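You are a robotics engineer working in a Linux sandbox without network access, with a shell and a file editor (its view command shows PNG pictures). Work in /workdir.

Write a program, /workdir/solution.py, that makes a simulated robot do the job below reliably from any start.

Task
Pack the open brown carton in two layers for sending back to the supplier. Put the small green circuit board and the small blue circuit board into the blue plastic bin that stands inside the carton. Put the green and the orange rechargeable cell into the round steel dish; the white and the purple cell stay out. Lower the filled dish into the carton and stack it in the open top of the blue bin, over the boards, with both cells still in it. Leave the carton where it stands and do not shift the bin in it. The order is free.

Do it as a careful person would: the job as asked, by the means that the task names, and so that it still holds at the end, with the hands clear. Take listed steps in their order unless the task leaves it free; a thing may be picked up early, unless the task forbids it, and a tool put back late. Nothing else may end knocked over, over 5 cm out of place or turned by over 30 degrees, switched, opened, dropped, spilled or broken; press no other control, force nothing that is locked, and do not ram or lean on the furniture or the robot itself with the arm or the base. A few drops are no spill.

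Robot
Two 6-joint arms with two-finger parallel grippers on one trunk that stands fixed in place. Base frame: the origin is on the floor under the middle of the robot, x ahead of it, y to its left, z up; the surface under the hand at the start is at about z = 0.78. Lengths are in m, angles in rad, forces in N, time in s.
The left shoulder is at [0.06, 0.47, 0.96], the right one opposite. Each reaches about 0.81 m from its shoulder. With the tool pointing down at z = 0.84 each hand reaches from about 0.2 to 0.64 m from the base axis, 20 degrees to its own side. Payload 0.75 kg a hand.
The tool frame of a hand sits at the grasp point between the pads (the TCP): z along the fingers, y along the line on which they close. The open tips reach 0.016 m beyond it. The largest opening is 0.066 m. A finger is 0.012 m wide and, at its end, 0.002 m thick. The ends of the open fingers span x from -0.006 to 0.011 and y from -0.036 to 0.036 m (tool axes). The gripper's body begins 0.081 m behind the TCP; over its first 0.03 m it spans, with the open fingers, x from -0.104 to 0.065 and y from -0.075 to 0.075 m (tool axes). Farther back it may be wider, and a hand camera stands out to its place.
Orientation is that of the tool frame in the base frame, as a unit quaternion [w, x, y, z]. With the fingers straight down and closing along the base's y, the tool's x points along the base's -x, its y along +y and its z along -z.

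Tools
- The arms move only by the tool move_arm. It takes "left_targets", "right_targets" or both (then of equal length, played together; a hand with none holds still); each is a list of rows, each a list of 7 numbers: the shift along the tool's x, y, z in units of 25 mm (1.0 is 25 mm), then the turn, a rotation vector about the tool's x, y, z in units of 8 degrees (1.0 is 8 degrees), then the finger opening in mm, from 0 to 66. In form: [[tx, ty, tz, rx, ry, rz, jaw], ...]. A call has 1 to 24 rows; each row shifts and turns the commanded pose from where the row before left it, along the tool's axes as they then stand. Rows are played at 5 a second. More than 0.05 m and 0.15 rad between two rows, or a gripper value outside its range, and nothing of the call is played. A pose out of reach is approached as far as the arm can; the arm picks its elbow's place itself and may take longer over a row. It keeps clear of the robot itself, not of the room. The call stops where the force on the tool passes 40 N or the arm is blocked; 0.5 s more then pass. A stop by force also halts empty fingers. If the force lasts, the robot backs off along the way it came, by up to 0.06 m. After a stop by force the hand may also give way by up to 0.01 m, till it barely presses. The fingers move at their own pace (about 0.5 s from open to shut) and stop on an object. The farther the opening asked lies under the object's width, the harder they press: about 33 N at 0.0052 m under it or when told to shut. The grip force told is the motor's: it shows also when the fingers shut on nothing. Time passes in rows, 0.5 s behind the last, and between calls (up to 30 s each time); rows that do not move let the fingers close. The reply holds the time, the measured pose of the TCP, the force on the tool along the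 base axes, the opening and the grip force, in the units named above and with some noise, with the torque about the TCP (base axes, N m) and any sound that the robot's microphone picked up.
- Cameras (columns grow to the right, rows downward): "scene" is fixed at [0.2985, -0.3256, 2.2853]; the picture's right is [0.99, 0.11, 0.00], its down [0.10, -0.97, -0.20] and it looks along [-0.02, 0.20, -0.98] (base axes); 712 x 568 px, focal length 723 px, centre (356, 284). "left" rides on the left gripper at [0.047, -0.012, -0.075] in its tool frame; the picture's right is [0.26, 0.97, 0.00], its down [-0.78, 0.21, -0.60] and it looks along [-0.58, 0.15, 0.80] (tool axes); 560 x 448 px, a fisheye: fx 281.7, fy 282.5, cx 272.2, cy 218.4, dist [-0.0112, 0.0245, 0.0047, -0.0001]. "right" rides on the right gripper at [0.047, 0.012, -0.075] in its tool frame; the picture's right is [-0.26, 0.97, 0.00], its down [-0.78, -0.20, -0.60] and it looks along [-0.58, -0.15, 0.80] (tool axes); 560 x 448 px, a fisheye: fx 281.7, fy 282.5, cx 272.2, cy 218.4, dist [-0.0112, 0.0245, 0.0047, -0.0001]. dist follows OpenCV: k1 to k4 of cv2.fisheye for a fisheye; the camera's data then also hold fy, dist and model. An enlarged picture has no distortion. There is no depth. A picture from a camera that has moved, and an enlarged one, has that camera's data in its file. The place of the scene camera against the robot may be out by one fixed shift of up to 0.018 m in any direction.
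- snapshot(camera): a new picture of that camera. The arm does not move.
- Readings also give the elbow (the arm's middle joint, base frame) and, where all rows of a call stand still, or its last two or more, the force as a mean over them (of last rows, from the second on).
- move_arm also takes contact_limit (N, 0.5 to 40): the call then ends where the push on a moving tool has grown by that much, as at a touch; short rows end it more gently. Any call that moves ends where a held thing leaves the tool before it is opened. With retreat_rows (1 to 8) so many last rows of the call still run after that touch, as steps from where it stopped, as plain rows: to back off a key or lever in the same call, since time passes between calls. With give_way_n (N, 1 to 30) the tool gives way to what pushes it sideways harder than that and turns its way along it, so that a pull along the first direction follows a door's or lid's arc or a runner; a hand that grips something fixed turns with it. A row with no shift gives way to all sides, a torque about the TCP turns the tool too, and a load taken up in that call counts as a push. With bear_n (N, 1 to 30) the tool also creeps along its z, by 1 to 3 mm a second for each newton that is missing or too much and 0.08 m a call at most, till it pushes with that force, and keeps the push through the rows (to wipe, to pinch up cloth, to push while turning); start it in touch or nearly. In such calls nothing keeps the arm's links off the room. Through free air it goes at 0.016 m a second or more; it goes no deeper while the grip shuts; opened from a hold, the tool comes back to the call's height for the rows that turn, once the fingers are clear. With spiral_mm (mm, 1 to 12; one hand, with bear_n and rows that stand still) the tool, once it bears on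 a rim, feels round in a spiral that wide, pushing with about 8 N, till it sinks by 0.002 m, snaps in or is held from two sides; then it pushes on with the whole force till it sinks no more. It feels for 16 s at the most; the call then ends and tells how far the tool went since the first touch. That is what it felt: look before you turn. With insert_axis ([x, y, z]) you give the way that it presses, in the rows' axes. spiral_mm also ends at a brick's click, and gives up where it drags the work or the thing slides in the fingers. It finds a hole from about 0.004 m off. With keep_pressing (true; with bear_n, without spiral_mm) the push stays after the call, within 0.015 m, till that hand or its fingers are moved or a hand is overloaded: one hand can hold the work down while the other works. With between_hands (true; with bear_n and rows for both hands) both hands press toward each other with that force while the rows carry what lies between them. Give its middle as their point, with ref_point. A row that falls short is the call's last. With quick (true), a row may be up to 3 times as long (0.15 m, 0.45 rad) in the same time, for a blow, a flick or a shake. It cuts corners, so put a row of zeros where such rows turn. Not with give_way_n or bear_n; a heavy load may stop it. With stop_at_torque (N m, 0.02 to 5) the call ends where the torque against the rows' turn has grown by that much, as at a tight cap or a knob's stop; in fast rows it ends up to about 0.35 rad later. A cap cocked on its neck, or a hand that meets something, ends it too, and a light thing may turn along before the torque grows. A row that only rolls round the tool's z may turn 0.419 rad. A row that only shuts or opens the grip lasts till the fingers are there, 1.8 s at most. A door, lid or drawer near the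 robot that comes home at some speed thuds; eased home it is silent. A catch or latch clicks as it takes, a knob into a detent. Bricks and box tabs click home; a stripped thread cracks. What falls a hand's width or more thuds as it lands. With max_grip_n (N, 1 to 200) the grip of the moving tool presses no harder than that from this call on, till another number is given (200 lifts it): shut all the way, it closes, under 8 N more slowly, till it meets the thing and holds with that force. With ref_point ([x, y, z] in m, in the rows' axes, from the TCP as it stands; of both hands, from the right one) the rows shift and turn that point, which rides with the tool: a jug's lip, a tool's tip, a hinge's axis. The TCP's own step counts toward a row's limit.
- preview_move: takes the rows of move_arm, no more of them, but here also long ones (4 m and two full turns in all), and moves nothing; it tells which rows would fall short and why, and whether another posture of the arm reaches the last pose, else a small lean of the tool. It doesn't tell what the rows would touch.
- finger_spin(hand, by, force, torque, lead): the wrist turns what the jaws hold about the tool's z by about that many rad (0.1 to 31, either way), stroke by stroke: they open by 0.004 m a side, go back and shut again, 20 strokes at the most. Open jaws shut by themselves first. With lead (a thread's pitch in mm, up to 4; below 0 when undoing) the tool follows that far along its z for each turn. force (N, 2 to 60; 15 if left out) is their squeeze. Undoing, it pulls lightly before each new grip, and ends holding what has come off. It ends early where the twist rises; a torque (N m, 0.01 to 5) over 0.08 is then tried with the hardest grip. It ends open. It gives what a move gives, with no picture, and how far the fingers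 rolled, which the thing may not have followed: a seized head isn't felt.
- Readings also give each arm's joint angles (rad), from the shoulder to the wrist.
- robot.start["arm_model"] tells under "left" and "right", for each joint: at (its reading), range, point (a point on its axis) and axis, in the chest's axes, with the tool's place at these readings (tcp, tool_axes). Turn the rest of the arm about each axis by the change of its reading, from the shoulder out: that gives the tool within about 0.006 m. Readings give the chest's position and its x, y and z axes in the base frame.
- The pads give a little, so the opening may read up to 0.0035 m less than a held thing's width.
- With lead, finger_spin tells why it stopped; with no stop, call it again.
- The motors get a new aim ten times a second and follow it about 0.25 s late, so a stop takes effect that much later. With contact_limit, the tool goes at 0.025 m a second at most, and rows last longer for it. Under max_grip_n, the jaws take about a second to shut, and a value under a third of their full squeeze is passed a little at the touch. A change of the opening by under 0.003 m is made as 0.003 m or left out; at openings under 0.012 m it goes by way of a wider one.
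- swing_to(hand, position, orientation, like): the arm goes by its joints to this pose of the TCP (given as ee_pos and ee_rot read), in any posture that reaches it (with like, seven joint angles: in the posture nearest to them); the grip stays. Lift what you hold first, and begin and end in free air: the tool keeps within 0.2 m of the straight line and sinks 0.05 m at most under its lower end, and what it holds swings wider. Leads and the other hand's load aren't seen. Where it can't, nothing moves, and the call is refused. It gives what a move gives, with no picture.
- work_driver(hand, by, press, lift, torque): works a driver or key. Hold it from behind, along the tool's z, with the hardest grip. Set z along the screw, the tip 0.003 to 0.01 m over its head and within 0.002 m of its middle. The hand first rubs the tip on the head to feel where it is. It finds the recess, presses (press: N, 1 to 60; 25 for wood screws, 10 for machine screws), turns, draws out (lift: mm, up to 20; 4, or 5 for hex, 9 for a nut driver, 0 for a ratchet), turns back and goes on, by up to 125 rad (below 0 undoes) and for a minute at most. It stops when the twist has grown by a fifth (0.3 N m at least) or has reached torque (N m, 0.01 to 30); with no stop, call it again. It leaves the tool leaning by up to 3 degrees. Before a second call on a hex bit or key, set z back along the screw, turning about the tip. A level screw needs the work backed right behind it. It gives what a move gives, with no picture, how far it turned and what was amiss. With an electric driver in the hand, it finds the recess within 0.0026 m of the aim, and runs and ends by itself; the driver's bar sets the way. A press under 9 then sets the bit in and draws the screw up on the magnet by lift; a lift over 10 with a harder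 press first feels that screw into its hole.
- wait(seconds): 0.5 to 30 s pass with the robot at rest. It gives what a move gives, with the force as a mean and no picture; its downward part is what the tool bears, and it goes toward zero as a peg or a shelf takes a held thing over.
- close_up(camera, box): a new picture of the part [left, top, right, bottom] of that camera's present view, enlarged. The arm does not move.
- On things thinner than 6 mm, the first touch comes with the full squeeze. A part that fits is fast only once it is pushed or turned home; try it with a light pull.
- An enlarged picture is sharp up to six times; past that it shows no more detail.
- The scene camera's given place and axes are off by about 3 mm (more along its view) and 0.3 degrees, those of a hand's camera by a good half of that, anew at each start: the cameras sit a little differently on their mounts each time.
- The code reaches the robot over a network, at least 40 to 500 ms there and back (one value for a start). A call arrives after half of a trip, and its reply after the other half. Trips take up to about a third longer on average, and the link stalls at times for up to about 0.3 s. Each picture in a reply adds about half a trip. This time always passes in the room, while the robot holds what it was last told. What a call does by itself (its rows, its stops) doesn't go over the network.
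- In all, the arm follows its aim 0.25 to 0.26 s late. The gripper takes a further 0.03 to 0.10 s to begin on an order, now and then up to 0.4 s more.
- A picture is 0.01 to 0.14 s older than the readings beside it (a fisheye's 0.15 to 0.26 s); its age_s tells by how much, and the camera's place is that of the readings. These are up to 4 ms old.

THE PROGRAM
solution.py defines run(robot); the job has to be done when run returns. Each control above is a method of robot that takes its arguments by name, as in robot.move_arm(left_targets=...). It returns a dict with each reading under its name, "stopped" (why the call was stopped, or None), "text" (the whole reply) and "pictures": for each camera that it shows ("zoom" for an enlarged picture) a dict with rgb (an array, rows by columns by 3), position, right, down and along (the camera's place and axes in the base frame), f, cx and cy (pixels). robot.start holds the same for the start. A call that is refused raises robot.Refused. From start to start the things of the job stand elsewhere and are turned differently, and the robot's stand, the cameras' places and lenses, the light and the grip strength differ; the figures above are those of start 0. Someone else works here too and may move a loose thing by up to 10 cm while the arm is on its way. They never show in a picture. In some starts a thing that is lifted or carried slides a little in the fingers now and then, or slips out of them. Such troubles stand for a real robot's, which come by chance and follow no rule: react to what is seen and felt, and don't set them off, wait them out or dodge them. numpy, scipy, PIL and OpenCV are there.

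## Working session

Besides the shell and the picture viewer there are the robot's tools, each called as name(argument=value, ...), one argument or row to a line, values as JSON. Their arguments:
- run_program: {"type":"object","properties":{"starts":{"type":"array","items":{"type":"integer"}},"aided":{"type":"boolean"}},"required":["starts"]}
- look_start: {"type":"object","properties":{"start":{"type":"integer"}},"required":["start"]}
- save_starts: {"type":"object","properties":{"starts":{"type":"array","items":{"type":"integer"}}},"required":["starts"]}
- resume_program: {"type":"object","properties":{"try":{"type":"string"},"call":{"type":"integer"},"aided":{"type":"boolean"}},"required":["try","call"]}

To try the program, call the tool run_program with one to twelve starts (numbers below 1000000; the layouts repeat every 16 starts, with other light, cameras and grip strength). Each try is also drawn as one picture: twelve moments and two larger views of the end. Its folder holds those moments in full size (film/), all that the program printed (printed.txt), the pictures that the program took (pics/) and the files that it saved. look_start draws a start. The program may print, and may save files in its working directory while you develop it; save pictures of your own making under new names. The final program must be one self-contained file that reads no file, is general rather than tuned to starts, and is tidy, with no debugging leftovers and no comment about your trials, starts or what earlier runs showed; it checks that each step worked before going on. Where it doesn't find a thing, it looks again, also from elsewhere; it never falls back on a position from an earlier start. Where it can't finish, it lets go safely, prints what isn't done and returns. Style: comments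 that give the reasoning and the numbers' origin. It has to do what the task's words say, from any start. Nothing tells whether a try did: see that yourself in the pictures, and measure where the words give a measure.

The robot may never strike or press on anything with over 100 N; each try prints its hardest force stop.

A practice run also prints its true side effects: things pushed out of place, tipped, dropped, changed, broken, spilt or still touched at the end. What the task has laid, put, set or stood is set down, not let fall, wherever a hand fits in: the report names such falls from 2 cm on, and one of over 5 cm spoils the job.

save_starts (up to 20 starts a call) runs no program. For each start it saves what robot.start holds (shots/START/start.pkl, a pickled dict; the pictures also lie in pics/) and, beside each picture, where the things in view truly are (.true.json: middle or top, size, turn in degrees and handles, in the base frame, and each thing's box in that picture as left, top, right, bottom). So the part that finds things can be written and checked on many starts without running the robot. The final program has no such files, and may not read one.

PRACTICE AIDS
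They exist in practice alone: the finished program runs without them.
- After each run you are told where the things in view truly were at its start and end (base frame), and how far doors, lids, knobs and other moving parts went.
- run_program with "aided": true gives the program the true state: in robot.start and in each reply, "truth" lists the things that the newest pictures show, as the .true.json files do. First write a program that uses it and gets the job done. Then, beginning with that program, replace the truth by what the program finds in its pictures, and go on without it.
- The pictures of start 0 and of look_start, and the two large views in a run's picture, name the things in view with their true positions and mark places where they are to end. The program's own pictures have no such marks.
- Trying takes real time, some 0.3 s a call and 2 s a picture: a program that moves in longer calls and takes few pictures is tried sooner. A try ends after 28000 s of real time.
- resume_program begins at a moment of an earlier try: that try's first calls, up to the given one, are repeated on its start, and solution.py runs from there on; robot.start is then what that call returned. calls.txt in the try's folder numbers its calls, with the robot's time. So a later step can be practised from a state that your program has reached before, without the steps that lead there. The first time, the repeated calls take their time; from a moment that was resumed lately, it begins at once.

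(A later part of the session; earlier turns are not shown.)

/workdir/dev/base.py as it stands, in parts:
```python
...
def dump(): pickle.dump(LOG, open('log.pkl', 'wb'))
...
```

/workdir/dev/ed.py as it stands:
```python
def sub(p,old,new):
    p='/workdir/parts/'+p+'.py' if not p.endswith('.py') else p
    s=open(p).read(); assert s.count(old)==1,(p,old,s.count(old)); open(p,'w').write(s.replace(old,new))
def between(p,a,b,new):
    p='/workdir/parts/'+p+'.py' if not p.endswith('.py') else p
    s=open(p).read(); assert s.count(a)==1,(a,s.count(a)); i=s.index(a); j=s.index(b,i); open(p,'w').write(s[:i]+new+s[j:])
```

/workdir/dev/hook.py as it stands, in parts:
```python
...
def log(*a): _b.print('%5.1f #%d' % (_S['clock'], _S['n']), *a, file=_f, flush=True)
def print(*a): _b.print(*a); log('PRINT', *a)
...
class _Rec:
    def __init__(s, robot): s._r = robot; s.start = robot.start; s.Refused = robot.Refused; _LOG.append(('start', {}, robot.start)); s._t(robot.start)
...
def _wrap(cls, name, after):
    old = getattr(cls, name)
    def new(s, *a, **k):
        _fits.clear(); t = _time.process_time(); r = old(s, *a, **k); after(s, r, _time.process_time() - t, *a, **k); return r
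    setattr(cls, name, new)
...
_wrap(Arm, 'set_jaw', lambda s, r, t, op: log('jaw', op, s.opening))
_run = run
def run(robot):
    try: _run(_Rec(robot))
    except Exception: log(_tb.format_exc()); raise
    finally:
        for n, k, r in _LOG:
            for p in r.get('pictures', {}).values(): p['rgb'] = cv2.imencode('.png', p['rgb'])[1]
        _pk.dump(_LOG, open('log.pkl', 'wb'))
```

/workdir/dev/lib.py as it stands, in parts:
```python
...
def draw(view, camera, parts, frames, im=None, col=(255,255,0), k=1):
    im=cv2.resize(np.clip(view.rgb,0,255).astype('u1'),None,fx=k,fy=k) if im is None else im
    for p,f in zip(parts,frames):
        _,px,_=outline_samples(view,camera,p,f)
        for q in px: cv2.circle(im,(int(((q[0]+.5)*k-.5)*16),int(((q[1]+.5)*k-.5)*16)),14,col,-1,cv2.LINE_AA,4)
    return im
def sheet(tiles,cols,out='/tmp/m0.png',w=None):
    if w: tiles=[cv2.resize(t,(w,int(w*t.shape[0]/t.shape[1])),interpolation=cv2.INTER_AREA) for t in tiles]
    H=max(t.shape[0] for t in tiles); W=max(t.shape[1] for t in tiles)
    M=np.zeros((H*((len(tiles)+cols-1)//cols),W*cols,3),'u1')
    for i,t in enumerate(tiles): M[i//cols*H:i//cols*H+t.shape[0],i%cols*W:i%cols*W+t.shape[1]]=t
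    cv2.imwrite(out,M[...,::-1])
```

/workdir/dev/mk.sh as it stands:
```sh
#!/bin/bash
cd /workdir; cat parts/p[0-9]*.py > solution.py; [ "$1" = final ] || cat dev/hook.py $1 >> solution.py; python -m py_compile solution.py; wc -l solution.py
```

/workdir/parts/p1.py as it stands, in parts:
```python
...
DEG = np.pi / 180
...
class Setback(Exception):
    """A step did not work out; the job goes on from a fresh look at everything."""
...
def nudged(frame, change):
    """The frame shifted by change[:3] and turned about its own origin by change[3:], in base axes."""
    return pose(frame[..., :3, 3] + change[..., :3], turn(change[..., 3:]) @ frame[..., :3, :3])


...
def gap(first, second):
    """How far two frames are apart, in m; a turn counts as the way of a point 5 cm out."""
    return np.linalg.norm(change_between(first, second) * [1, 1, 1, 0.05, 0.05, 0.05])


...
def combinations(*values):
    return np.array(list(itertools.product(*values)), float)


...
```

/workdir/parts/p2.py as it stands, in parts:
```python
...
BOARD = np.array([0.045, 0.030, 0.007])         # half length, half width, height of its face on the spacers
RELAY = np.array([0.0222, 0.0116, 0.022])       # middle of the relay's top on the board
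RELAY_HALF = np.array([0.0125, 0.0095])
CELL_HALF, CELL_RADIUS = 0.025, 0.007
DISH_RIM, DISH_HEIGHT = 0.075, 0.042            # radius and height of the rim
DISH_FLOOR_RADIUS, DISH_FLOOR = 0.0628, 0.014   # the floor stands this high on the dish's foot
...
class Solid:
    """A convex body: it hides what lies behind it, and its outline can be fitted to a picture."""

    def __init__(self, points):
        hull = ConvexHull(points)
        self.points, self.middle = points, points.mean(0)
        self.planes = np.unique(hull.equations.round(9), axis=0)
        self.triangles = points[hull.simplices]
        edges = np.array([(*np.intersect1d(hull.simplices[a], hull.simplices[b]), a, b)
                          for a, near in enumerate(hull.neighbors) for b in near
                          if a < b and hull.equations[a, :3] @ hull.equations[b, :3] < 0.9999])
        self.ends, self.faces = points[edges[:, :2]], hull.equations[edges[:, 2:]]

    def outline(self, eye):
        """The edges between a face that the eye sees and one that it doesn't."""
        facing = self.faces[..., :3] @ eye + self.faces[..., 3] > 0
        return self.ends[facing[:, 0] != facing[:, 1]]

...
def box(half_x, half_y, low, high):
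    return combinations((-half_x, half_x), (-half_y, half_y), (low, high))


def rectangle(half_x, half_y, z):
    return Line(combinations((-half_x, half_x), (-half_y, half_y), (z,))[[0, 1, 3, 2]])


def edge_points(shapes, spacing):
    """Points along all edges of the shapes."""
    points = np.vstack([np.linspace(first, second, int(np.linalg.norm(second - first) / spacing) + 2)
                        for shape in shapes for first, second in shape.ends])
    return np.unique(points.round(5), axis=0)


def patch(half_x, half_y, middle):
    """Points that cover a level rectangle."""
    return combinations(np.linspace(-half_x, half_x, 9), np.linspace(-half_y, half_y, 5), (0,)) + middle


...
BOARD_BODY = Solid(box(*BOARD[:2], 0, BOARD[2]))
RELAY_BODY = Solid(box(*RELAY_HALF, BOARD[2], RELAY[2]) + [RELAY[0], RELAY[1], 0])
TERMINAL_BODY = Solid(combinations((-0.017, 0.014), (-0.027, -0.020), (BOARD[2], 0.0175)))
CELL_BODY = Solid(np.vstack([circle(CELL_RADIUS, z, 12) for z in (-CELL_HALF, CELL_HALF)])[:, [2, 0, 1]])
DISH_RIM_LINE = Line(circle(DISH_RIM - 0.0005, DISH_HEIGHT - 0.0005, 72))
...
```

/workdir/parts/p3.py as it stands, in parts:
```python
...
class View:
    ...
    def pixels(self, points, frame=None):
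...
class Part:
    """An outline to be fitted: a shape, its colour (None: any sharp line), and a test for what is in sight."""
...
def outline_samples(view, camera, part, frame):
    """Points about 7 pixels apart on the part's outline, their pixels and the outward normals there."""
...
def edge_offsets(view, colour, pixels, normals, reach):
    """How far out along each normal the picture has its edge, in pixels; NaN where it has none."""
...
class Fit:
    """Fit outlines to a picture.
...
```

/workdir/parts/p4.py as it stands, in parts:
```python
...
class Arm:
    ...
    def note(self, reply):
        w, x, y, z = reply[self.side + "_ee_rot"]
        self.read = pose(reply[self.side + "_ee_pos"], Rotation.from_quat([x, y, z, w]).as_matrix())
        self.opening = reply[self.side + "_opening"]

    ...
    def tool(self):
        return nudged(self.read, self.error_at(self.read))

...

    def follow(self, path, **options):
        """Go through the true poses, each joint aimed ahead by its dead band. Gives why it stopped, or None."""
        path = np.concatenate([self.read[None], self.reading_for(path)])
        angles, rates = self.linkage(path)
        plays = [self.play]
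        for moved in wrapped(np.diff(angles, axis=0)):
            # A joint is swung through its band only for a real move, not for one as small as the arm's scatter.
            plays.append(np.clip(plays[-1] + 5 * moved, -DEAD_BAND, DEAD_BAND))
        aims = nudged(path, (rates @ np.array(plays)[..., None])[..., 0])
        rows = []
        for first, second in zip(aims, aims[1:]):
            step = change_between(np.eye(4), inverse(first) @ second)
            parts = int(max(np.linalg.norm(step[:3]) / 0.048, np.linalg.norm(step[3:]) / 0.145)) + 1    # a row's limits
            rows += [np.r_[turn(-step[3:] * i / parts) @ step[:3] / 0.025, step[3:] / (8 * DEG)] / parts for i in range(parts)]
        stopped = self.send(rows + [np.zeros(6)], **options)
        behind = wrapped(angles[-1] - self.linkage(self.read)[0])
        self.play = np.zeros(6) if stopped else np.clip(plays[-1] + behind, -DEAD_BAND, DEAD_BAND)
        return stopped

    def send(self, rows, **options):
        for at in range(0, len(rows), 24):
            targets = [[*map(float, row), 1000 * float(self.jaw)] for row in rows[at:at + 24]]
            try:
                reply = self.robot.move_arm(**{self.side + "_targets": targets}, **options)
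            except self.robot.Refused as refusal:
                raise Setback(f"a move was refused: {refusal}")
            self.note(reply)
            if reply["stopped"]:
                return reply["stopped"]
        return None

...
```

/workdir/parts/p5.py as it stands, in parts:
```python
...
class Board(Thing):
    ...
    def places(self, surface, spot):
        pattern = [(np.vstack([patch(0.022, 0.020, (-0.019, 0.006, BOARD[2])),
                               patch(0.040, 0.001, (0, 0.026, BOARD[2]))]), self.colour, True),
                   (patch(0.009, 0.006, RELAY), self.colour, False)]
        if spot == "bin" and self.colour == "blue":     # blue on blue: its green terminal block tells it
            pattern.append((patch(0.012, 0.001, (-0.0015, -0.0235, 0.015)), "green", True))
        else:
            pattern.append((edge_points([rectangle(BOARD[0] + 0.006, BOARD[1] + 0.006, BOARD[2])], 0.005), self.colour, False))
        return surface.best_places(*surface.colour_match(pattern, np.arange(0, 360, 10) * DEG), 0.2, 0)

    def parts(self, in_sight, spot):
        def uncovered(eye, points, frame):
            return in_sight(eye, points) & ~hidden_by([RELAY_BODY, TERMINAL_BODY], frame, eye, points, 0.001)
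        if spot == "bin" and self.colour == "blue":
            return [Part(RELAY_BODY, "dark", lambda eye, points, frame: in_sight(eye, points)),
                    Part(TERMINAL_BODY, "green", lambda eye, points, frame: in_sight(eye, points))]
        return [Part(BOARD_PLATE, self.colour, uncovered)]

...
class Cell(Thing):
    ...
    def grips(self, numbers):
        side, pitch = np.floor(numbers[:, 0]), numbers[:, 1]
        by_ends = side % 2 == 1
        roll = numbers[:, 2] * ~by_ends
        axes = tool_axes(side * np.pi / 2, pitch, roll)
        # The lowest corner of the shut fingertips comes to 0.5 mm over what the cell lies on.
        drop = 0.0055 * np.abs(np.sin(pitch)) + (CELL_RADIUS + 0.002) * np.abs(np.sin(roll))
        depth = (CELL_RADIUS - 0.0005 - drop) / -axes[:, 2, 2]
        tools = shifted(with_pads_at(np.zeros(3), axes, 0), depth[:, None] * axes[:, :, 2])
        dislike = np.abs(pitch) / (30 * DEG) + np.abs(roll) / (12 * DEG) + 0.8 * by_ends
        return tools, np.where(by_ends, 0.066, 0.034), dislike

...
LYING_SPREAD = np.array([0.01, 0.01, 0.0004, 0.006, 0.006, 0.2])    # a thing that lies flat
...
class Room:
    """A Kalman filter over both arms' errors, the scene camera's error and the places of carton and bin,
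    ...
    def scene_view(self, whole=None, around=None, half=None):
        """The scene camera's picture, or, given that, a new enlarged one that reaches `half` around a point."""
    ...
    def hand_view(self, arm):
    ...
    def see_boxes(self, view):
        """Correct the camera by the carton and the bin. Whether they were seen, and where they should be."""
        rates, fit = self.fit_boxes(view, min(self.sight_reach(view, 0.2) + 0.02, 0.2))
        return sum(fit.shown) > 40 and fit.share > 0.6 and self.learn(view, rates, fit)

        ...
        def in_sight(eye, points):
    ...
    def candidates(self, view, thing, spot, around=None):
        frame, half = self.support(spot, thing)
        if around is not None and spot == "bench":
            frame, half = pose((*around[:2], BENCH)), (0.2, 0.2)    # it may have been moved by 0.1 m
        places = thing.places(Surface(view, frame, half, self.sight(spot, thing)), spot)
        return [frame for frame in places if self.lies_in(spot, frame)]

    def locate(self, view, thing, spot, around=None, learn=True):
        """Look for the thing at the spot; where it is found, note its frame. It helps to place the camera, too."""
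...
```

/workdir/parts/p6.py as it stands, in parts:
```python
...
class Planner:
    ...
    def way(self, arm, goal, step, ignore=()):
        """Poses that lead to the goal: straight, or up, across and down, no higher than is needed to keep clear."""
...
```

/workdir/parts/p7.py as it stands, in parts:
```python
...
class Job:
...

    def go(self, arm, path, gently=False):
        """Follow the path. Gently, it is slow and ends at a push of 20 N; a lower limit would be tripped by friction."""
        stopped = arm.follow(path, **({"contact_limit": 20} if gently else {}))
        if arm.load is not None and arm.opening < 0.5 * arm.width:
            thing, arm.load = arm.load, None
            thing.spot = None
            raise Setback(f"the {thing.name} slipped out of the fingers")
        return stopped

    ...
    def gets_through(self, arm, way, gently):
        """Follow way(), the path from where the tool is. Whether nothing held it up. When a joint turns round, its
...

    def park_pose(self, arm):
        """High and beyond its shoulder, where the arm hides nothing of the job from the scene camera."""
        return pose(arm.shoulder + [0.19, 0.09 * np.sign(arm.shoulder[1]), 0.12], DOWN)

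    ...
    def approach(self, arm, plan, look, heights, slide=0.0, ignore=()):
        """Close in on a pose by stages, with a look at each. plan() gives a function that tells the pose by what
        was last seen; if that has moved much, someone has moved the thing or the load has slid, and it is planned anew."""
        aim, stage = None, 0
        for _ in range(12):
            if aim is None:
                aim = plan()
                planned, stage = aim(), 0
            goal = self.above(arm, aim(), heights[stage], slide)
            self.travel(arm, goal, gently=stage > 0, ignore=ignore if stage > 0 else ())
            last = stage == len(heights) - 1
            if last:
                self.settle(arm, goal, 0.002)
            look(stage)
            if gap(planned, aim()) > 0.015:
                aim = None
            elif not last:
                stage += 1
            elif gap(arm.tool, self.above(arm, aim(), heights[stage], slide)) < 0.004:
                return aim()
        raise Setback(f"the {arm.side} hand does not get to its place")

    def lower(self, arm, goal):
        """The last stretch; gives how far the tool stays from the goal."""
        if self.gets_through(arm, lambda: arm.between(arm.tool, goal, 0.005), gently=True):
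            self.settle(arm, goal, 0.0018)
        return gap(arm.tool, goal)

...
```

```bash
cd /workdir; awk 'NR>=830 && NR<=836' runs/012_start0/log.txt | cut -c1-200; grep -n "#8[2-9][0-9] .*cell\|#8[2-9][0-9] lowered\|#8[2-9][0-9] jaw" runs/012_start0/log.txt | cut -c1-190 | head -40; cat > dev/pics.py <<'E'
import pickle,sys,cv2,numpy as np
L=pickle.load(open(sys.argv[1]+'/log.pkl','rb')); w=int(sys.argv[3]); cols=int(sys.argv[2]); T=[]
for i in map(int,sys.argv[4:]):
    im=cv2.imdecode(list(L[i][2]['pictures'].values())[0]['rgb'],1)[...,::-1]; im=cv2.resize(im,(w,int(w*.8)),interpolation=cv2.INTER_AREA).copy(); cv2.putText(im,str(i),(4,16),0,.55,(0,255,255),2); T.append(im)
T+=[0*T[0]]*(-len(T)%cols); cv2.imwrite('/tmp/m0.png',np.vstack([np.hstack(T[i:i+cols]) for i in range(0,len(T),cols)]))
E
grep -n "locate blue board bin" runs/012_start0/log.txt | head -3 | cut -c1-150
```

```text
1068.5 #810   locate blue board bin True ['80:0.23', '80:0.17', '80:0.64'] [375.8  14.6 788. ] yaw 94 tilt 0.0 true [384.  14. 799.] yaw 93.0 tilt 0 z [0.788, 0.81]
1068.5 #810 plan take the green cell [ 422.4 -317.4  796.5] yaw -72 tilt 0.0 open 34 clear [39.9 51.4] strain -0.46
1075.3 #812 look right [ 421.7 -317.7  884.3] yaw -73 tilt 1.2 open 33.9 off [ 2.8 -0.2  0.1 -4.5 -0.8 -0.1] []
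1075.3 #812   boxes False ['41:0.39'] [332.3   1.7   1.2 332.4   0.5   4.1]
1075.3 #812   locate green cell bench True ['32:0.84'] [ 429.5 -315.2  787. ] yaw -72 tilt 0.0 true [ 430. -322.  787.] yaw 18.0 tilt 0 z [0.78, 0.794]
1082.9 #818 look right [ 429.3 -311.6  828.2] yaw -72 tilt 0.4 open 33.9 off [ 2.8 -0.2  0.1 -4.5 -0.8 -0.1] []
1082.9 #818   boxes False ['24:0.79'] [332.3   1.7   1.2 332.4   0.4   4.1]
838:1089.4 #823 lowered [1.7 0.6 3.1] [3.9, 1.1, 28.0]
840:1090.3 #824 jaw 0 0.0208
844:1092.5 #826 plan set the green cell down [ 265.9 -310.3  815.5] yaw -144 tilt 6.3 open 24 clear [37.1 43. ] strain -0.16
857:1104.5 #834 lowered [-1.3 -0.   0.1] [-4.3, 0.4, 9.7]
858:1106.1 #835 jaw 0.0238 0.0237
862:1109.7 #838   locate green cell dish True ['32:0.84'] [ 265.4 -313.4  801. ] yaw -141 tilt 0.1 true [ 267. -315.  801.] yaw -52.0 tilt 13 z [0.793, 0.81]
864:1113.0 #842   locate green cell dish True ['53:0.83'] [ 260.2 -314.6  801.1] yaw -142 tilt 0.0 true [ 267. -315.  801.] yaw -52.0 tilt 13 z [0.793, 0.81]
865:1113.0 #843   locate orange cell bench True ['53:0.83'] [ 434.2 -436.4  787. ] yaw -58 tilt 0.0 true [ 440. -437.  787.] yaw 31.0 tilt 0 z [0.78, 0.794]
878:1127.2 #856   locate green cell dish True ['53:0.83'] [ 260.2 -314.7  801.1] yaw -142 tilt 0.0 true [ 267. -315.  801.] yaw -52.0 tilt 13 z [0.793, 0.81]
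879:1127.2 #857   locate orange cell bench True ['53:0.83'] [ 434.2 -436.4  787. ] yaw -58 tilt 0.0 true [ 440. -437.  787.] yaw 31.0 tilt 0 z [0.78, 0.794]
912:1157.1 #881   locate green cell dish True ['53:0.83'] [ 260.3 -314.5  801.1] yaw -142 tilt 0.0 true [ 267. -315.  801.] yaw -52.0 tilt 13 z [0.793, 0.81]
913:1157.1 #882   locate orange cell bench True ['53:0.83'] [ 434.2 -436.2  787. ] yaw -58 tilt 0.0 true [ 440. -437.  787.] yaw 31.0 tilt 0 z [0.78, 0.794]
926:1171.4 #895   locate green cell dish True ['53:0.83'] [ 260.3 -314.5  801.1] yaw -142 tilt 0.0 true [ 267. -315.  801.] yaw -52.0 tilt 13 z [0.793, 0.81]
927:1171.4 #896   locate orange cell bench True ['53:0.83'] [ 434.2 -436.2  787. ] yaw -58 tilt 0.0 true [ 440. -437.  787.] yaw 31.0 tilt 0 z [0.78, 0.794]
197:431.3 #246   locate blue board bin True ['37:0.70'] [373.9  12.9 788. ] yaw 94 tilt 0.1 true [384.  14. 799.] yaw 93.0 tilt 0 z [0.788, 0.81]
202:437.9 #254   locate blue board bin False ['80:0.24', '80:0.21', '80:0.20']  true [384.  14. 799.] yaw 93.0 tilt 0 z [0.788, 0.81]
203:437.9 #255   locate blue board bin False ['80:0.09', '78:0.21', '80:0.20']  true [384.  14. 799.] yaw 93.0 tilt 0 z [0.788, 0.81]
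```

```bash
cd /workdir; python dev/pics.py runs/012_start0 3 560 246 254 278 818 826 838;  python - <<'E'
import pickle
L=pickle.load(open('runs/012_start0/log.pkl','rb'))
print([t for t in L[818][2]['truth'] if 'green rech' in t['name']])
E
```

```text
[{'name': 'green rechargeable cell', 'centre': [0.43, -0.322, 0.787], 'size': [0.014, 0.05, 0.014], 'yaw': 18.0, 'tilt': 0, 'foot_top_z': [0.78, 0.794]}]
```

View /tmp/m0.png

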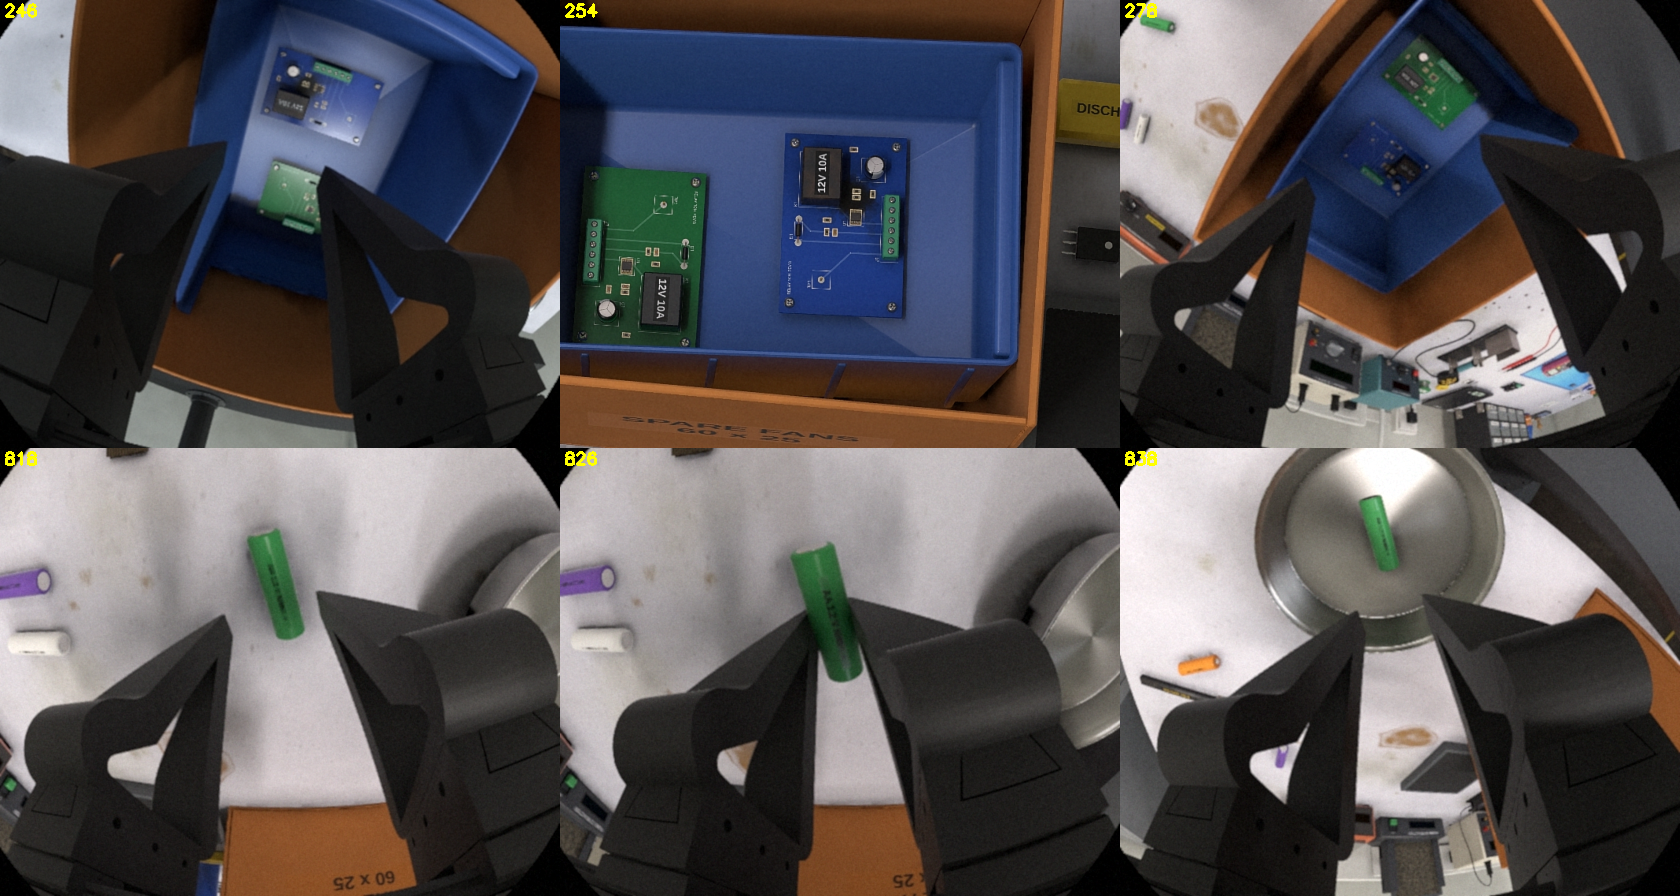

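```bash
cd /workdir; python - <<'E'
exec(open('dev/ed.py').read())
between('p7','    def go(self','    def park_pose','''    def go(self, arm, path):
        """Follow the path; whether it ran to its end."""
        stopped = arm.follow(path)
        if arm.load is not None and arm.opening < 0.5 * arm.width:
            thing, arm.load = arm.load, None
            thing.spot = None
            raise Setback(f"the {thing.name} slipped out of the fingers")
        return not stopped

    def creep(self, arm, path):
        """Follow a path of 5 mm rows, four at a time, till the tool falls behind; whether it got through.
        The force reading is no help: friction shifts it by 20 to 50 N whenever a joint turns round. But the
        arm yields a millimetre to about 1.3 N, so such a stretch presses with little more than 25 N."""
        for stretch in np.array_split(path, (len(path) + 3) // 4):
            if not self.go(arm, stretch):
                return False
            if gap(arm.tool, stretch[-1]) > 0.01:
                arm.ease(stretch[-1])
                return False
        return True

    def settle(self, arm, goal):
        """The soft joints leave the tool a little off its goal: correct that, as long as it makes headway."""
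        for _ in range(3):
            before = arm.tool
            if gap(before, goal) < 0.002 or not self.go(arm, arm.between(before, goal, 0.01)):
                return
            if gap(arm.tool, goal) > 0.002 and abs(arm.tool[2, 3] - before[2, 3]) < 0.2 * (before[2, 3] - goal[2, 3] - 0.001):
                return arm.ease(goal)       # it stands on something

    def travel(self, arm, goal, gently=False, ignore=()):
        """The dish is carried slowly, since its cells roll. Five rows are played a second."""
        pace = 0.005 if gently else 0.03 if arm.load is None else 0.012 if arm.load is self.room.dish else 0.02
        if not (self.creep if gently else self.go)(arm, self.planner.way(arm, goal, pace, ignore)):
            raise Setback(f"the {arm.side} hand is blocked")

''')
sub('p7','''        if self.gets_through(arm, lambda: arm.between(arm.tool, goal, 0.005), gently=True):
            self.settle(arm, goal, 0.0018)
''','''        if self.creep(arm, arm.between(arm.tool, goal, 0.005)):
            self.settle(arm, goal)
''')
sub('p7','self.settle(arm, goal, 0.002)','self.settle(arm, goal)')
sub('p4','def follow(self, path, **options):','def follow(self, path):')
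sub('p4','self.send(rows + [np.zeros(6)], **options)','self.send(rows + [np.zeros(6)])')
sub('p4','''    def send(self, rows, **options):''','''    def ease(self, goal):
        """Take back the part of the last move that the tool could not follow, and with it the push."""
        shift = self.read[:3, :3].T @ (self.tool[:3, 3] - goal[:3, 3])
        self.send([np.r_[shift / 0.025, 0, 0, 0], np.zeros(6)])

    def send(self, rows):''')
sub('p4','targets}, **options)','targets})')
# cell: bare ends
sub('p2','''    def __init__(self, points):
        hull = ConvexHull(points)
''','''    def __init__(self, points, bare_ends=False):
        hull = ConvexHull(points)
''')
sub('p2','''hull.equations[edges[:, 2:]]
''','''hull.equations[edges[:, 2:]]
        self.coloured = (np.abs(self.faces[..., 0]) < 0.99) | (not bare_ends)
''')
sub('p2','''        """The edges between a face that the eye sees and one that it doesn't."""
        facing = self.faces[..., :3] @ eye + self.faces[..., 3] > 0
''','''        """The edges round the coloured faces that the eye sees."""
        facing = (self.faces[..., :3] @ eye + self.faces[..., 3] > 0) & self.coloured
''')
sub('p2','[:, [2, 0, 1]])','[:, [2, 0, 1]], bare_ends=True)')
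sub('p5','come to 0.5 mm' if False else 'comes to 0.5 mm over','comes to 1 mm over')
sub('p5','(CELL_RADIUS - 0.0005 - drop)','(CELL_RADIUS - 0.001 - drop)')
sub('p5','''            pattern.append((patch(0.012, 0.001, (-0.0015, -0.0235, 0.015)), "green", True))
''','''            pattern += [(patch(0.012, 0.001, TERMINAL), "green", True),
                        (edge_points([rectangle(0.022, 0.010, 0)], 0.004) + TERMINAL, "green", False)]
''')
sub('p2','''RELAY_HALF = np.array([0.0125, 0.0095])
''','''RELAY_HALF = np.array([0.0125, 0.0095])
TERMINAL = np.array([-0.0015, -0.0235, 0.0175]) # and of the terminal block's, which is green on both boards
''')
sub('p2','Solid(combinations((-0.017, 0.014), (-0.027, -0.020), (BOARD[2], 0.0175)))','Solid(box(0.0155, 0.0035, BOARD[2], TERMINAL[2]) + TERMINAL * [1, 1, 0])')
sub('p2','+ [RELAY[0], RELAY[1], 0])','+ RELAY * [1, 1, 0])')
sub('dev/hook.py','''_run = run
''','''import copy as _copy
_ST = {}
def _keep(cls, name):
    old = getattr(cls, name)
    def new(s, *a, **k):
        _ST[_S['n'] + 1] = _copy.deepcopy((s.state, s.cov, [(t.spot, t.frame) for t in s.things], [(m.read, m.opening, m.mount, m.load and s.things.index(m.load), m.held, m.last_look) for m in s.arms]))
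        return old(s, *a, **k)
    setattr(cls, name, new)
_keep(Room, 'hand_view'); _keep(Room, 'scene_view')
_cr = Job.creep
def _creep(s, arm, path):
    lags = []; go = s.go
    def g(a, p): r = go(a, p); lags.append(gap(a.tool, p[-1]) * 1000); return r
    s.go = g
    try: return _cr(s, arm, path)
    finally: del s.go; log('creep', np.array(lags))
Job.creep = _creep
_wrap(Arm, 'ease', lambda s, r, t, g: log('ease'))
TRIES = 3
_run = run
''')
sub('dev/hook.py',"""        _pk.dump(_LOG, open('log.pkl', 'wb'))""","""        _pk.dump(_LOG, open('log.pkl', 'wb')); _pk.dump(_ST, open('states.pkl', 'wb'))""")
E
cat > dev/t4.py <<'E'
exec(open('/workdir/dev/lib.py').read())
L=pickle.load(open('/workdir/runs/012_start0/log.pkl','rb'))
def pic(i):
    p=dict(list(L[i][2]['pictures'].values())[0]); p['rgb']=cv2.imdecode(p['rgb'],1); return p
class F:
    start=L[0][2]
    def snapshot(s,camera): return {'pictures':{camera:pic(s.i)}}
for p in L[0][2]['pictures'].values(): p['rgb']=cv2.imdecode(p['rgb'],1)
f=F(); room=Room(f); room.state[:6]=np.array([-.9,.1,-.3,1.8,2.2,-1.7])*DEG; room.state[12:18]=np.array([2.5,-.2,0,-4.5,-.6,-.6])*DEG; room.state[24:27]=[.0065,.002,0]; room.state[30:]=[.33,-.001,.9*DEG,.33,-.002,3.9*DEG]; room.cov*=.1
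_fi=Fit.__init__; fits=[]
def fi(s,v,p,*a,**k): _fi(s,v,p,*a,**k); fits.append((s,p))
Fit.__init__=fi; T=[]
for i,name,spot in [(246,1,'bin'),(254,1,'bin'),(278,1,'bin'),(818,2,'bench'),(812,2,'bench'),(843,3,'bench')]:
    f.i=i; cam=L[i][1]['camera']
    if cam=='scene': v=room.scene_view()
    else:
        arm=room.arms[cam=='right']; arm.note([l for l in L[:i] if l[0]=='move_arm'][-1][2]); v=room.hand_view(arm); room.see_boxes(v)
    fits.clear(); t=room.things[name]; ok=room.locate(v,t,spot,learn=cam!='scene'); print(i,ok,[(x.shown,np.round(x.found,2).tolist(),x.x[:3]*1000) for x,_ in fits],t.frame[:3,3]*1000)
    x,p=fits[-1]; im=draw(v,x.camera,p,x.frames,k=3); c=(v.pixels(x.frames[0][:3,3],x.camera)*3).astype(int); h=270 if name<2 else 220
    if cam=='scene' and name<2: h=420
    T.append(cv2.resize(cv2.getRectSubPix(im,(2*h,2*h),(float(c[0]),float(c[1]))),(520,520)))
sheet(T,3)
E
python dev/t4.py
```

```text
246 True [([20, 17], [0.55, 0.88], array([ 0.2,  0.2, -0. ]))] [374.3  14.2 788. ]
254 False [([44, 36], [0.45, 0.78], array([-0.,  0.,  0.])), ([0, 12], [0.0, 0.33], array([-0.,  0.,  0.])), ([29, 36], [0.34, 0.17], array([ 0., -0., -0.]))] [374.3  14.2 788. ]
278 True [([15, 12], [0.47, 0.92], array([-0.1, -0.1,  0.1]))] [376.   15.7 788. ]
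818 True [([46], [0.98], array([0.2, 0.1, 2.1]))] [ 428.3 -318.1  786.9]
812 True [([31], [0.97], array([-0. , -0.1,  1.7]))] [ 429.  -317.9  786.9]
843 True [([53], [0.83], array([-0., -0.,  0.]))] [ 428.1 -432.4  787. ]
```

View /tmp/m0.png

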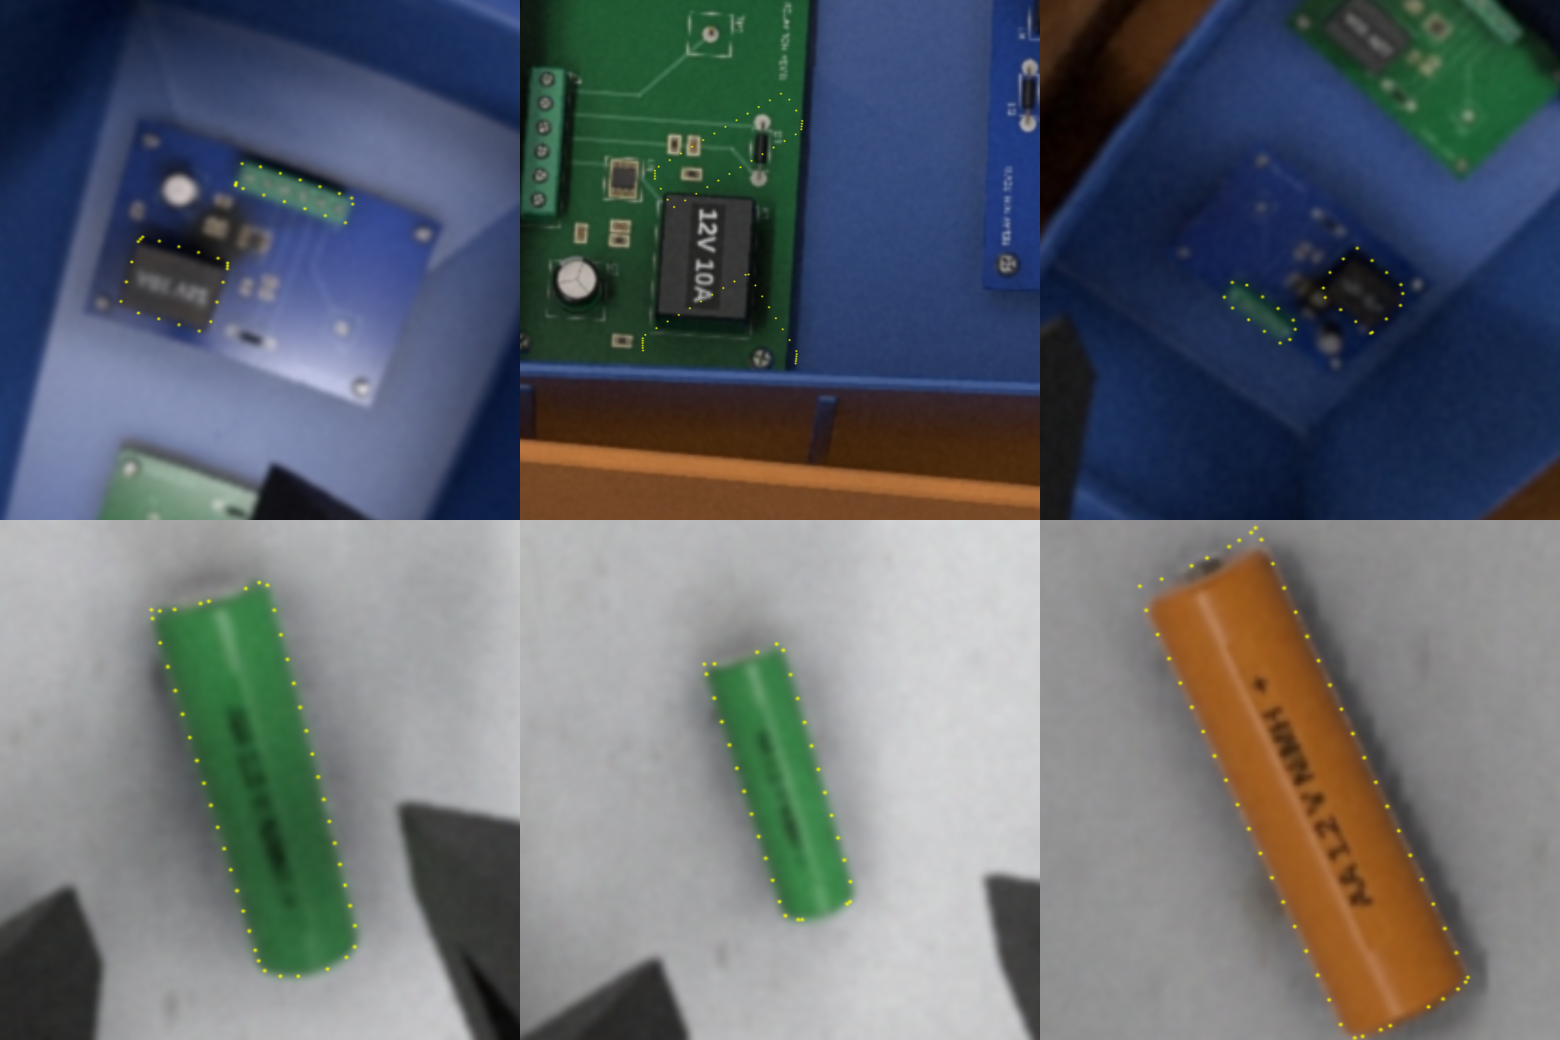

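```bash
cd /workdir; python - <<'E'
exec(open('dev/ed.py').read())
sub('p5','''            return [Part(RELAY_BODY, "dark", lambda eye, points, frame: in_sight(eye, points)),
''','''            return [Part(RELAY_BODY, None, lambda eye, points, frame: in_sight(eye, points)),
''')
sub('p2','CELL_HALF, CELL_RADIUS = 0.025, 0.007','CELL_HALF, CELL_RADIUS = 0.024, 0.007           # of its coloured wrap; the button stands 2 mm out')
E
python dev/t4.py; cat >> dev/t4.py <<'E'
for i,name in [(843,3),(842,2),(857,3)]:
    f.i=i; v=room.scene_view(); t=room.things[name]; fr_=room.candidates(v,t,'bench',np.array([.26,-.31,0]) if name==2 else None)[0]
    if name==2: fr_[2,3]+=.014
    for _ in range(2):
        fit=Fit(v,[Part(CELL_BODY,t.colour)],lambda x:(v.frame,[fr_@nudged(np.eye(4),x)]),LYING_SPREAD,.006); fr_=fit.frames[0]
    pts,px,nn=outline_samples(v,v.frame,Part(CELL_BODY,t.colour),fr_); o=edge_offsets(v,t.colour,px,nn,8)*np.linalg.norm(v.frame[:3,3]-fr_[:3,3])/v.focal[0]*1000
    end=np.abs(pts[:,0])>CELL_HALF-1e-4; print(i,'ends',np.nanmedian(o[end&(pts[:,0]>0)]),np.nanmedian(o[end&(pts[:,0]<0)]),'sides',np.nanmedian(o[~end&(pts[:,1]>0)]),np.nanmedian(o[~end&(pts[:,1]<0)]))
E
python dev/t4.py | tail -3
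```

```text
246 True [([20, 17], [0.7, 0.88], array([ 0.2,  0.2, -0. ]))] [374.1  14.2 788. ]
254 True [([44, 36], [0.95, 0.83], array([-0.,  0.,  0.]))] [371.6  14.8 788. ]
278 True [([15, 12], [0.87, 0.92], array([-0.1, -0.1,  0.1]))] [376.  16. 788.]
818 True [([45], [0.98], array([ 0.1,  0.3, -0.1]))] [ 428.4 -319.1  787. ]
812 True [([31], [0.97], array([-0. , -0.1,  0.7]))] [ 429.1 -318.7  787. ]
843 True [([52], [1.0], array([-0.,  0.,  0.]))] [ 428.5 -433.1  787. ]
843 ends 0.17570458050729482 0.09438289958557235 sides -0.10050851086856352 -0.11750117736910376
842 ends -0.09656292646020166 -0.10606351337835312 sides -0.29675745417875143 -0.20171632961874975
857 ends 0.22734640072773316 0.07839062655856578 sides -0.10663599373041445 -0.11607478162853205
```

```bash
cd /workdir; dev/mk.sh; cat > dev/sum.sh <<'E'
#!/bin/bash
# brief log of a run
grep -e PRINT -e STOPPED -e lowered -e " plan " -e jaw -e ease -e creep -e False -e Error -e " load " $1/log.txt | grep -v "boxes False" | cut -c1-${2:-175}
E
chmod +x dev/sum.sh
```

```text
1535 solution.py
```

run_program(
  starts=[0],
  aided=true,
)

```text
start 0: the program ran to its end; ended at 562 s after 372 calls; force stops 0; side effects: none; picture: runs/013_start0/film.png
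truly, at the start (base frame, m): green relay board middle [0.314, 0.347, 0.791], turned -4.0 degrees; repair bin middle [0.34, -0.001, 0.846], turned -86.0 degrees; burnt blue relay board middle [0.329, 0.251, 0.791], turned -24.0 degrees; green rechargeable cell middle [0.43, -0.322, 0.787], turned 18.0 degrees; screw dish top [0.271, -0.313, 0.794], turned -88.0 degrees; orange rechargeable cell middle [0.44, -0.437, 0.787], turned 31.0 degrees; steel parts dish middle [0.271, -0.313, 0.801], turned -88.0 degrees; open carton middle [0.34, 0.0, 0.87], turned -3.0 degrees; large blue capacitor middle [0.53, 0.17, 0.822], turned -90.0 degrees; power transistor middle [0.506, 0.02, 0.782], turned -90.0 degrees; yellow capacitor discharger middle [0.541, 0.085, 0.788], turned -90.0 degrees; white rechargeable cell middle [0.58, -0.29, 0.787], turned -90.0 degrees; flux brush middle [0.495, -0.453, 0.784], turned -90.0 degrees; power transistor middle [0.536, 0.02, 0.782], turned -90.0 degrees; purple rechargeable cell middle [0.58, -0.33, 0.787], turned -90.0 degrees; power transistor middle [0.566, 0.02, 0.782], turned -90.0 degrees
truly, at the end (base frame, m): green relay board middle [0.297, -0.014, 0.799], turned -86.0 degrees; repair bin middle [0.34, -0.001, 0.846], turned -86.0 degrees; burnt blue relay board middle [0.386, 0.016, 0.799], turned 94.0 degrees; green rechargeable cell middle [0.26, -0.264, 0.801], turned 105.0 degrees; screw dish top [0.272, -0.313, 0.794], turned -90.0 degrees; orange rechargeable cell middle [0.261, -0.279, 0.801], turned -75.0 degrees; steel parts dish middle [0.272, -0.313, 0.801], turned -90.0 degrees; red probe lead middle [0.337, 0.684, 0.787]; black probe lead middle [0.36, 0.711, 0.79]; flux brush middle [0.495, -0.453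, 0.784], turned -90.0 degrees; soldering iron stand middle [0.575, 0.49, 0.808], turned -90.0 degrees; soldering iron middle [0.586, 0.49, 0.823], turned -90.0 degrees
truly, parts that move: multimeter dial turns from 0 (shut) to 120 (open) degrees: 0 at the start, 0 to 0 on the way, 0 at the end; test fan rotor turns from 0 (shut) to 360 (open) degrees: 0 at the start, 0 to 0 on the way, 0 at the end; multimeter light button slides from 0 (shut) to 2 (open) mm: -0 at the start, -0 to -0 on the way, -0 at the end; preheater dial turns from 0 (shut) to 140 (open) degrees: 0 at the start, 0 to 0 on the way, 0 at the end; charger spring contact slides from 0 (shut) to 4 (open) mm: -0 at the start, -0 to -0 on the way, -0 at the end
Setback: the left hand is blocked
Setback: the left hand is blocked
Setback: the blue board does not get down to its place
Setback: the left hand is blocked
Setback: the bin is not where it was
Setback: the bin is not where it was
Setback: the bin is not where it was
Not done: the dish is not in its place in the bin.
```

```bash
cd /workdir; dev/sum.sh runs/013_start0 150 | grep -v " load True" | head -90
```

```text
 26.2 #28 plan take the green board [327.  360.6 808.9] yaw -94 tilt 0.1 open 43 clear [51.6 62.5] strain -0.27
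 44.2 #33 creep [2.4 3.4 1.3]
 47.2 #36 creep [2.3 1.7]
 47.2 #36 lowered [-0.6  0.5 -1.4] [1.9, -2.7, 7.9]
 48.8 #37 jaw 0 0.025
 51.0 #39 plan set the green board down [304.  -33.6 831.5] yaw -178 tilt 14.1 open 36 clear [ 5.6 59.9] strain -0.43
 61.5 #44 ease
 61.5 #44 creep [15.3]
 61.5 #44 PRINT Setback: the left hand is blocked
 69.5 #51 plan set the green board down [307.5 -32.9 830.6] yaw -177 tilt 14.1 open 36 clear [ 5.3 60.4] strain -0.43
 83.7 #56 ease
 83.7 #56 creep [16.]
 83.7 #56 PRINT Setback: the left hand is blocked
 95.0 #60 creep [3.8 1.3]
 95.0 #60 lowered [-0.7  0.6 -0.7] [-1.3, 1.8, 11.8]
 97.2 #61 jaw 0.036000000000000004 0.0358
102.7 #69 plan take the green board [324.5 360.9 808.9] yaw -93 tilt 0.1 open 43 clear [51.2 60. ] strain -0.26
115.9 #74 creep [2.2 1.2 0.7]
119.0 #77 creep [1.8 3. ]
119.9 #78 lowered [-0.4  0.2 -1.3] [-0.3, 0.5, -6.0]
121.5 #79 jaw 0 0.025
123.7 #81 plan set the green board down [302.3 -32.9 831.8] yaw -175 tilt 13.5 open 36 clear [ 5.9 47.5] strain -0.47
139.4 #89 creep [1.4 7.9 1.  5.1 6.2]
145.7 #94 creep [2.1 4.1 4.4 4.4]
150.6 #99 creep [0.8 1.2]
150.6 #99 lowered [ 0.3  0.9 -0.7] [0.8, -2.2, 6.6]
152.2 #100 jaw 0.036000000000000004 0.0358
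161.7 #110 plan take the blue board [344.9 255.6 809. ] yaw -114 tilt 0.1 open 43 clear [81.6 82.5] strain -0.37
174.4 #115 creep [4.3 5.4 5.6]
180.4 #121 creep [5.4 1.8]
180.4 #121 lowered [-1.2  1.2  0.3] [0.9, 0.8, 5.8]
182.0 #122 jaw 0 0.025
184.2 #124 plan set the blue board down [360.5  29.8 832.2] yaw 4 tilt 12.9 open 36 clear [ 6.4 57.5] strain -0.13
197.9 #128   load False ['62:0.58', '69:0.57', '62:0.55', '69:0.61', '57:0.51'] held [16.3 22.2 29.2] [ 382.9   10.9 1004.3] yaw 95 tilt 9.7 true [ 39
207.3 #134 creep [1.2 3.2 2.8 1.3 3.3 3.1]
207.3 #135   load False ['65:0.18', '61:0.16', '58:0.19', '69:0.16', '49:0.06'] held [16.3 22.2 29.2] [380.2  14.3 887.2] yaw 95 tilt 12.1 true [391. 
213.4 #139 creep [2.8 5.1 5.7 9.1]
216.5 #143   load False ['58:0.26', '70:0.19', '57:0.23', '61:0.23', '54:0.20'] held [16.3 22.2 29.2] [380.3  15.5 822.1] yaw 95 tilt 13.5 true [391. 
219.2 #145 creep [1.6 4.8]
221.2 #147 ease
221.2 #147 lowered [ 1.1 -3.   9.8] [-15.5, 25.6, -0.2]
221.2 #147 PRINT Setback: the blue board does not get down to its place
231.3 #154 plan set the blue board down [351.1  29.2 833. ] yaw 4 tilt 13.5 open 36 clear [ 6.2 45. ] strain -0.17
242.8 #157   load False ['76:0.49', '65:0.45', '71:0.15', '68:0.56', '58:0.47'] held [16.3 22.2 29.2] [381.8  11.5 992.3] yaw 96 tilt 9.8 true [ 391. 
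247.2 #160 ease
247.2 #160 creep [ 9.8 11.7]
247.2 #160 PRINT Setback: the left hand is blocked
263.7 #165 creep [5.  1.8]
263.7 #165 lowered [-1.6  0.6 -0.5] [0.5, 1.0, 15.5]
266.2 #166 jaw 0.036000000000000004 0.0358
272.0 #174 plan take the blue board [341.5 256.2 809. ] yaw -114 tilt 0.1 open 43 clear [83.1 77.5] strain -0.37
284.6 #179 creep [3.2 2.4 1.7]
287.7 #182 creep [0.5 1.8]
287.7 #182 lowered [ 0.7  0.6 -1.5] [2.1, -1.4, 7.2]
289.3 #183 jaw 0 0.025
291.4 #185 plan set the blue board down [356.   29.6 831.1] yaw 2 tilt 13.7 open 36 clear [ 5.5 52.5] strain -0.14
305.0 #189   load False ['64:0.52', '67:0.57', '66:0.59', '67:0.57', '69:0.20'] held [16.4 22.1 27.3] [ 376.6    9.4 1006.6] yaw 94 tilt 10.3 true [ 3
314.5 #195 creep [2.4 1.9 1.9 2.9 2.  7.4]
314.5 #196   load False ['71:0.13', '64:0.12', '68:0.24', '63:0.05', '55:0.07'] held [16.4 22.1 27.3] [374.5  16.3 883. ] yaw 93 tilt 13.7 true [385. 
319.5 #199 creep [1.4 1.9 1.4]
319.5 #200   load False ['67:0.22', '68:0.22', '71:0.24', '59:0.31', '53:0.43'] held [16.4 22.1 27.3] [374.2  14.7 823.6] yaw 93 tilt 14.0 true [385. 
322.3 #202 creep [3.5 1.6]
322.3 #202 lowered [ 0.2  0.8 -1.3] [0.0, 1.0, 8.0]
323.9 #203 jaw 0.036000000000000004 0.0358
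350.0 #233 plan take the green cell [ 423.6 -319.2  797. ] yaw -72 tilt 0.0 open 34 clear [40.2 48.9] strain -0.46
364.4 #238 creep [5.8 4.2 6. ]
370.3 #244 creep [4.9 1. ]
370.3 #244 lowered [ 0.2 -0.3  0.9] [2.9, 2.0, 12.0]
371.9 #245 jaw 0 0.0128
374.1 #247 plan set the green cell down [ 268.4 -311.6  811.5] yaw -146 tilt 1.7 open 24 clear [38.  45.9] strain -0.29
383.2 #252 creep [3.1 0.7 0.9]
386.0 #255 creep [0.6 1.1]
386.0 #255 lowered [ 0.9  0.7 -0.1] [2.7, 1.8, 13.4]
387.6 #256 jaw 0.0238 0.023
394.4 #266 plan take the orange cell [ 437.5 -441.2  797. ] yaw 122 tilt 0.0 open 34 clear [82.7 23. ] strain -0.43
404.9 #271 creep [2.9 5.8 5. ]
409.9 #276 creep [2.6 0.2]
409.9 #276 lowered [-0.1  0.1 -0.1] [4.4, 0.2, 11.5]
411.4 #277 jaw 0 0.0128
413.6 #279 plan set the orange cell down [ 283.2 -340.2  810.7] yaw -151 tilt 3.0 open 24 clear [13.  55.3] strain -0.30
423.2 #284 creep [2.9 1.6 2.3]
427.9 #289 creep [2.8 2.3]
429.9 #291 lowered [-1.6 -0.8  0.2] [-11.1, -5.2, 27.6]
431.5 #292 jaw 0.0238 0.023
438.1 #302 plan take the dish [ 285.9 -386.5  823.5] yaw -168 tilt 20.0 open 26 clear [16.6 56.3] strain -0.20
447.7 #307 creep [1.5 1.5 1.2]
449.4 #309 creep [1.6]
452.4 #312 creep [0.6 2.3]
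454.3 #314 lowered [-0.5  0.1 -0.3] [-1.9, 1.6, -6.5]
455.9 #315 jaw 0 0.0022
```

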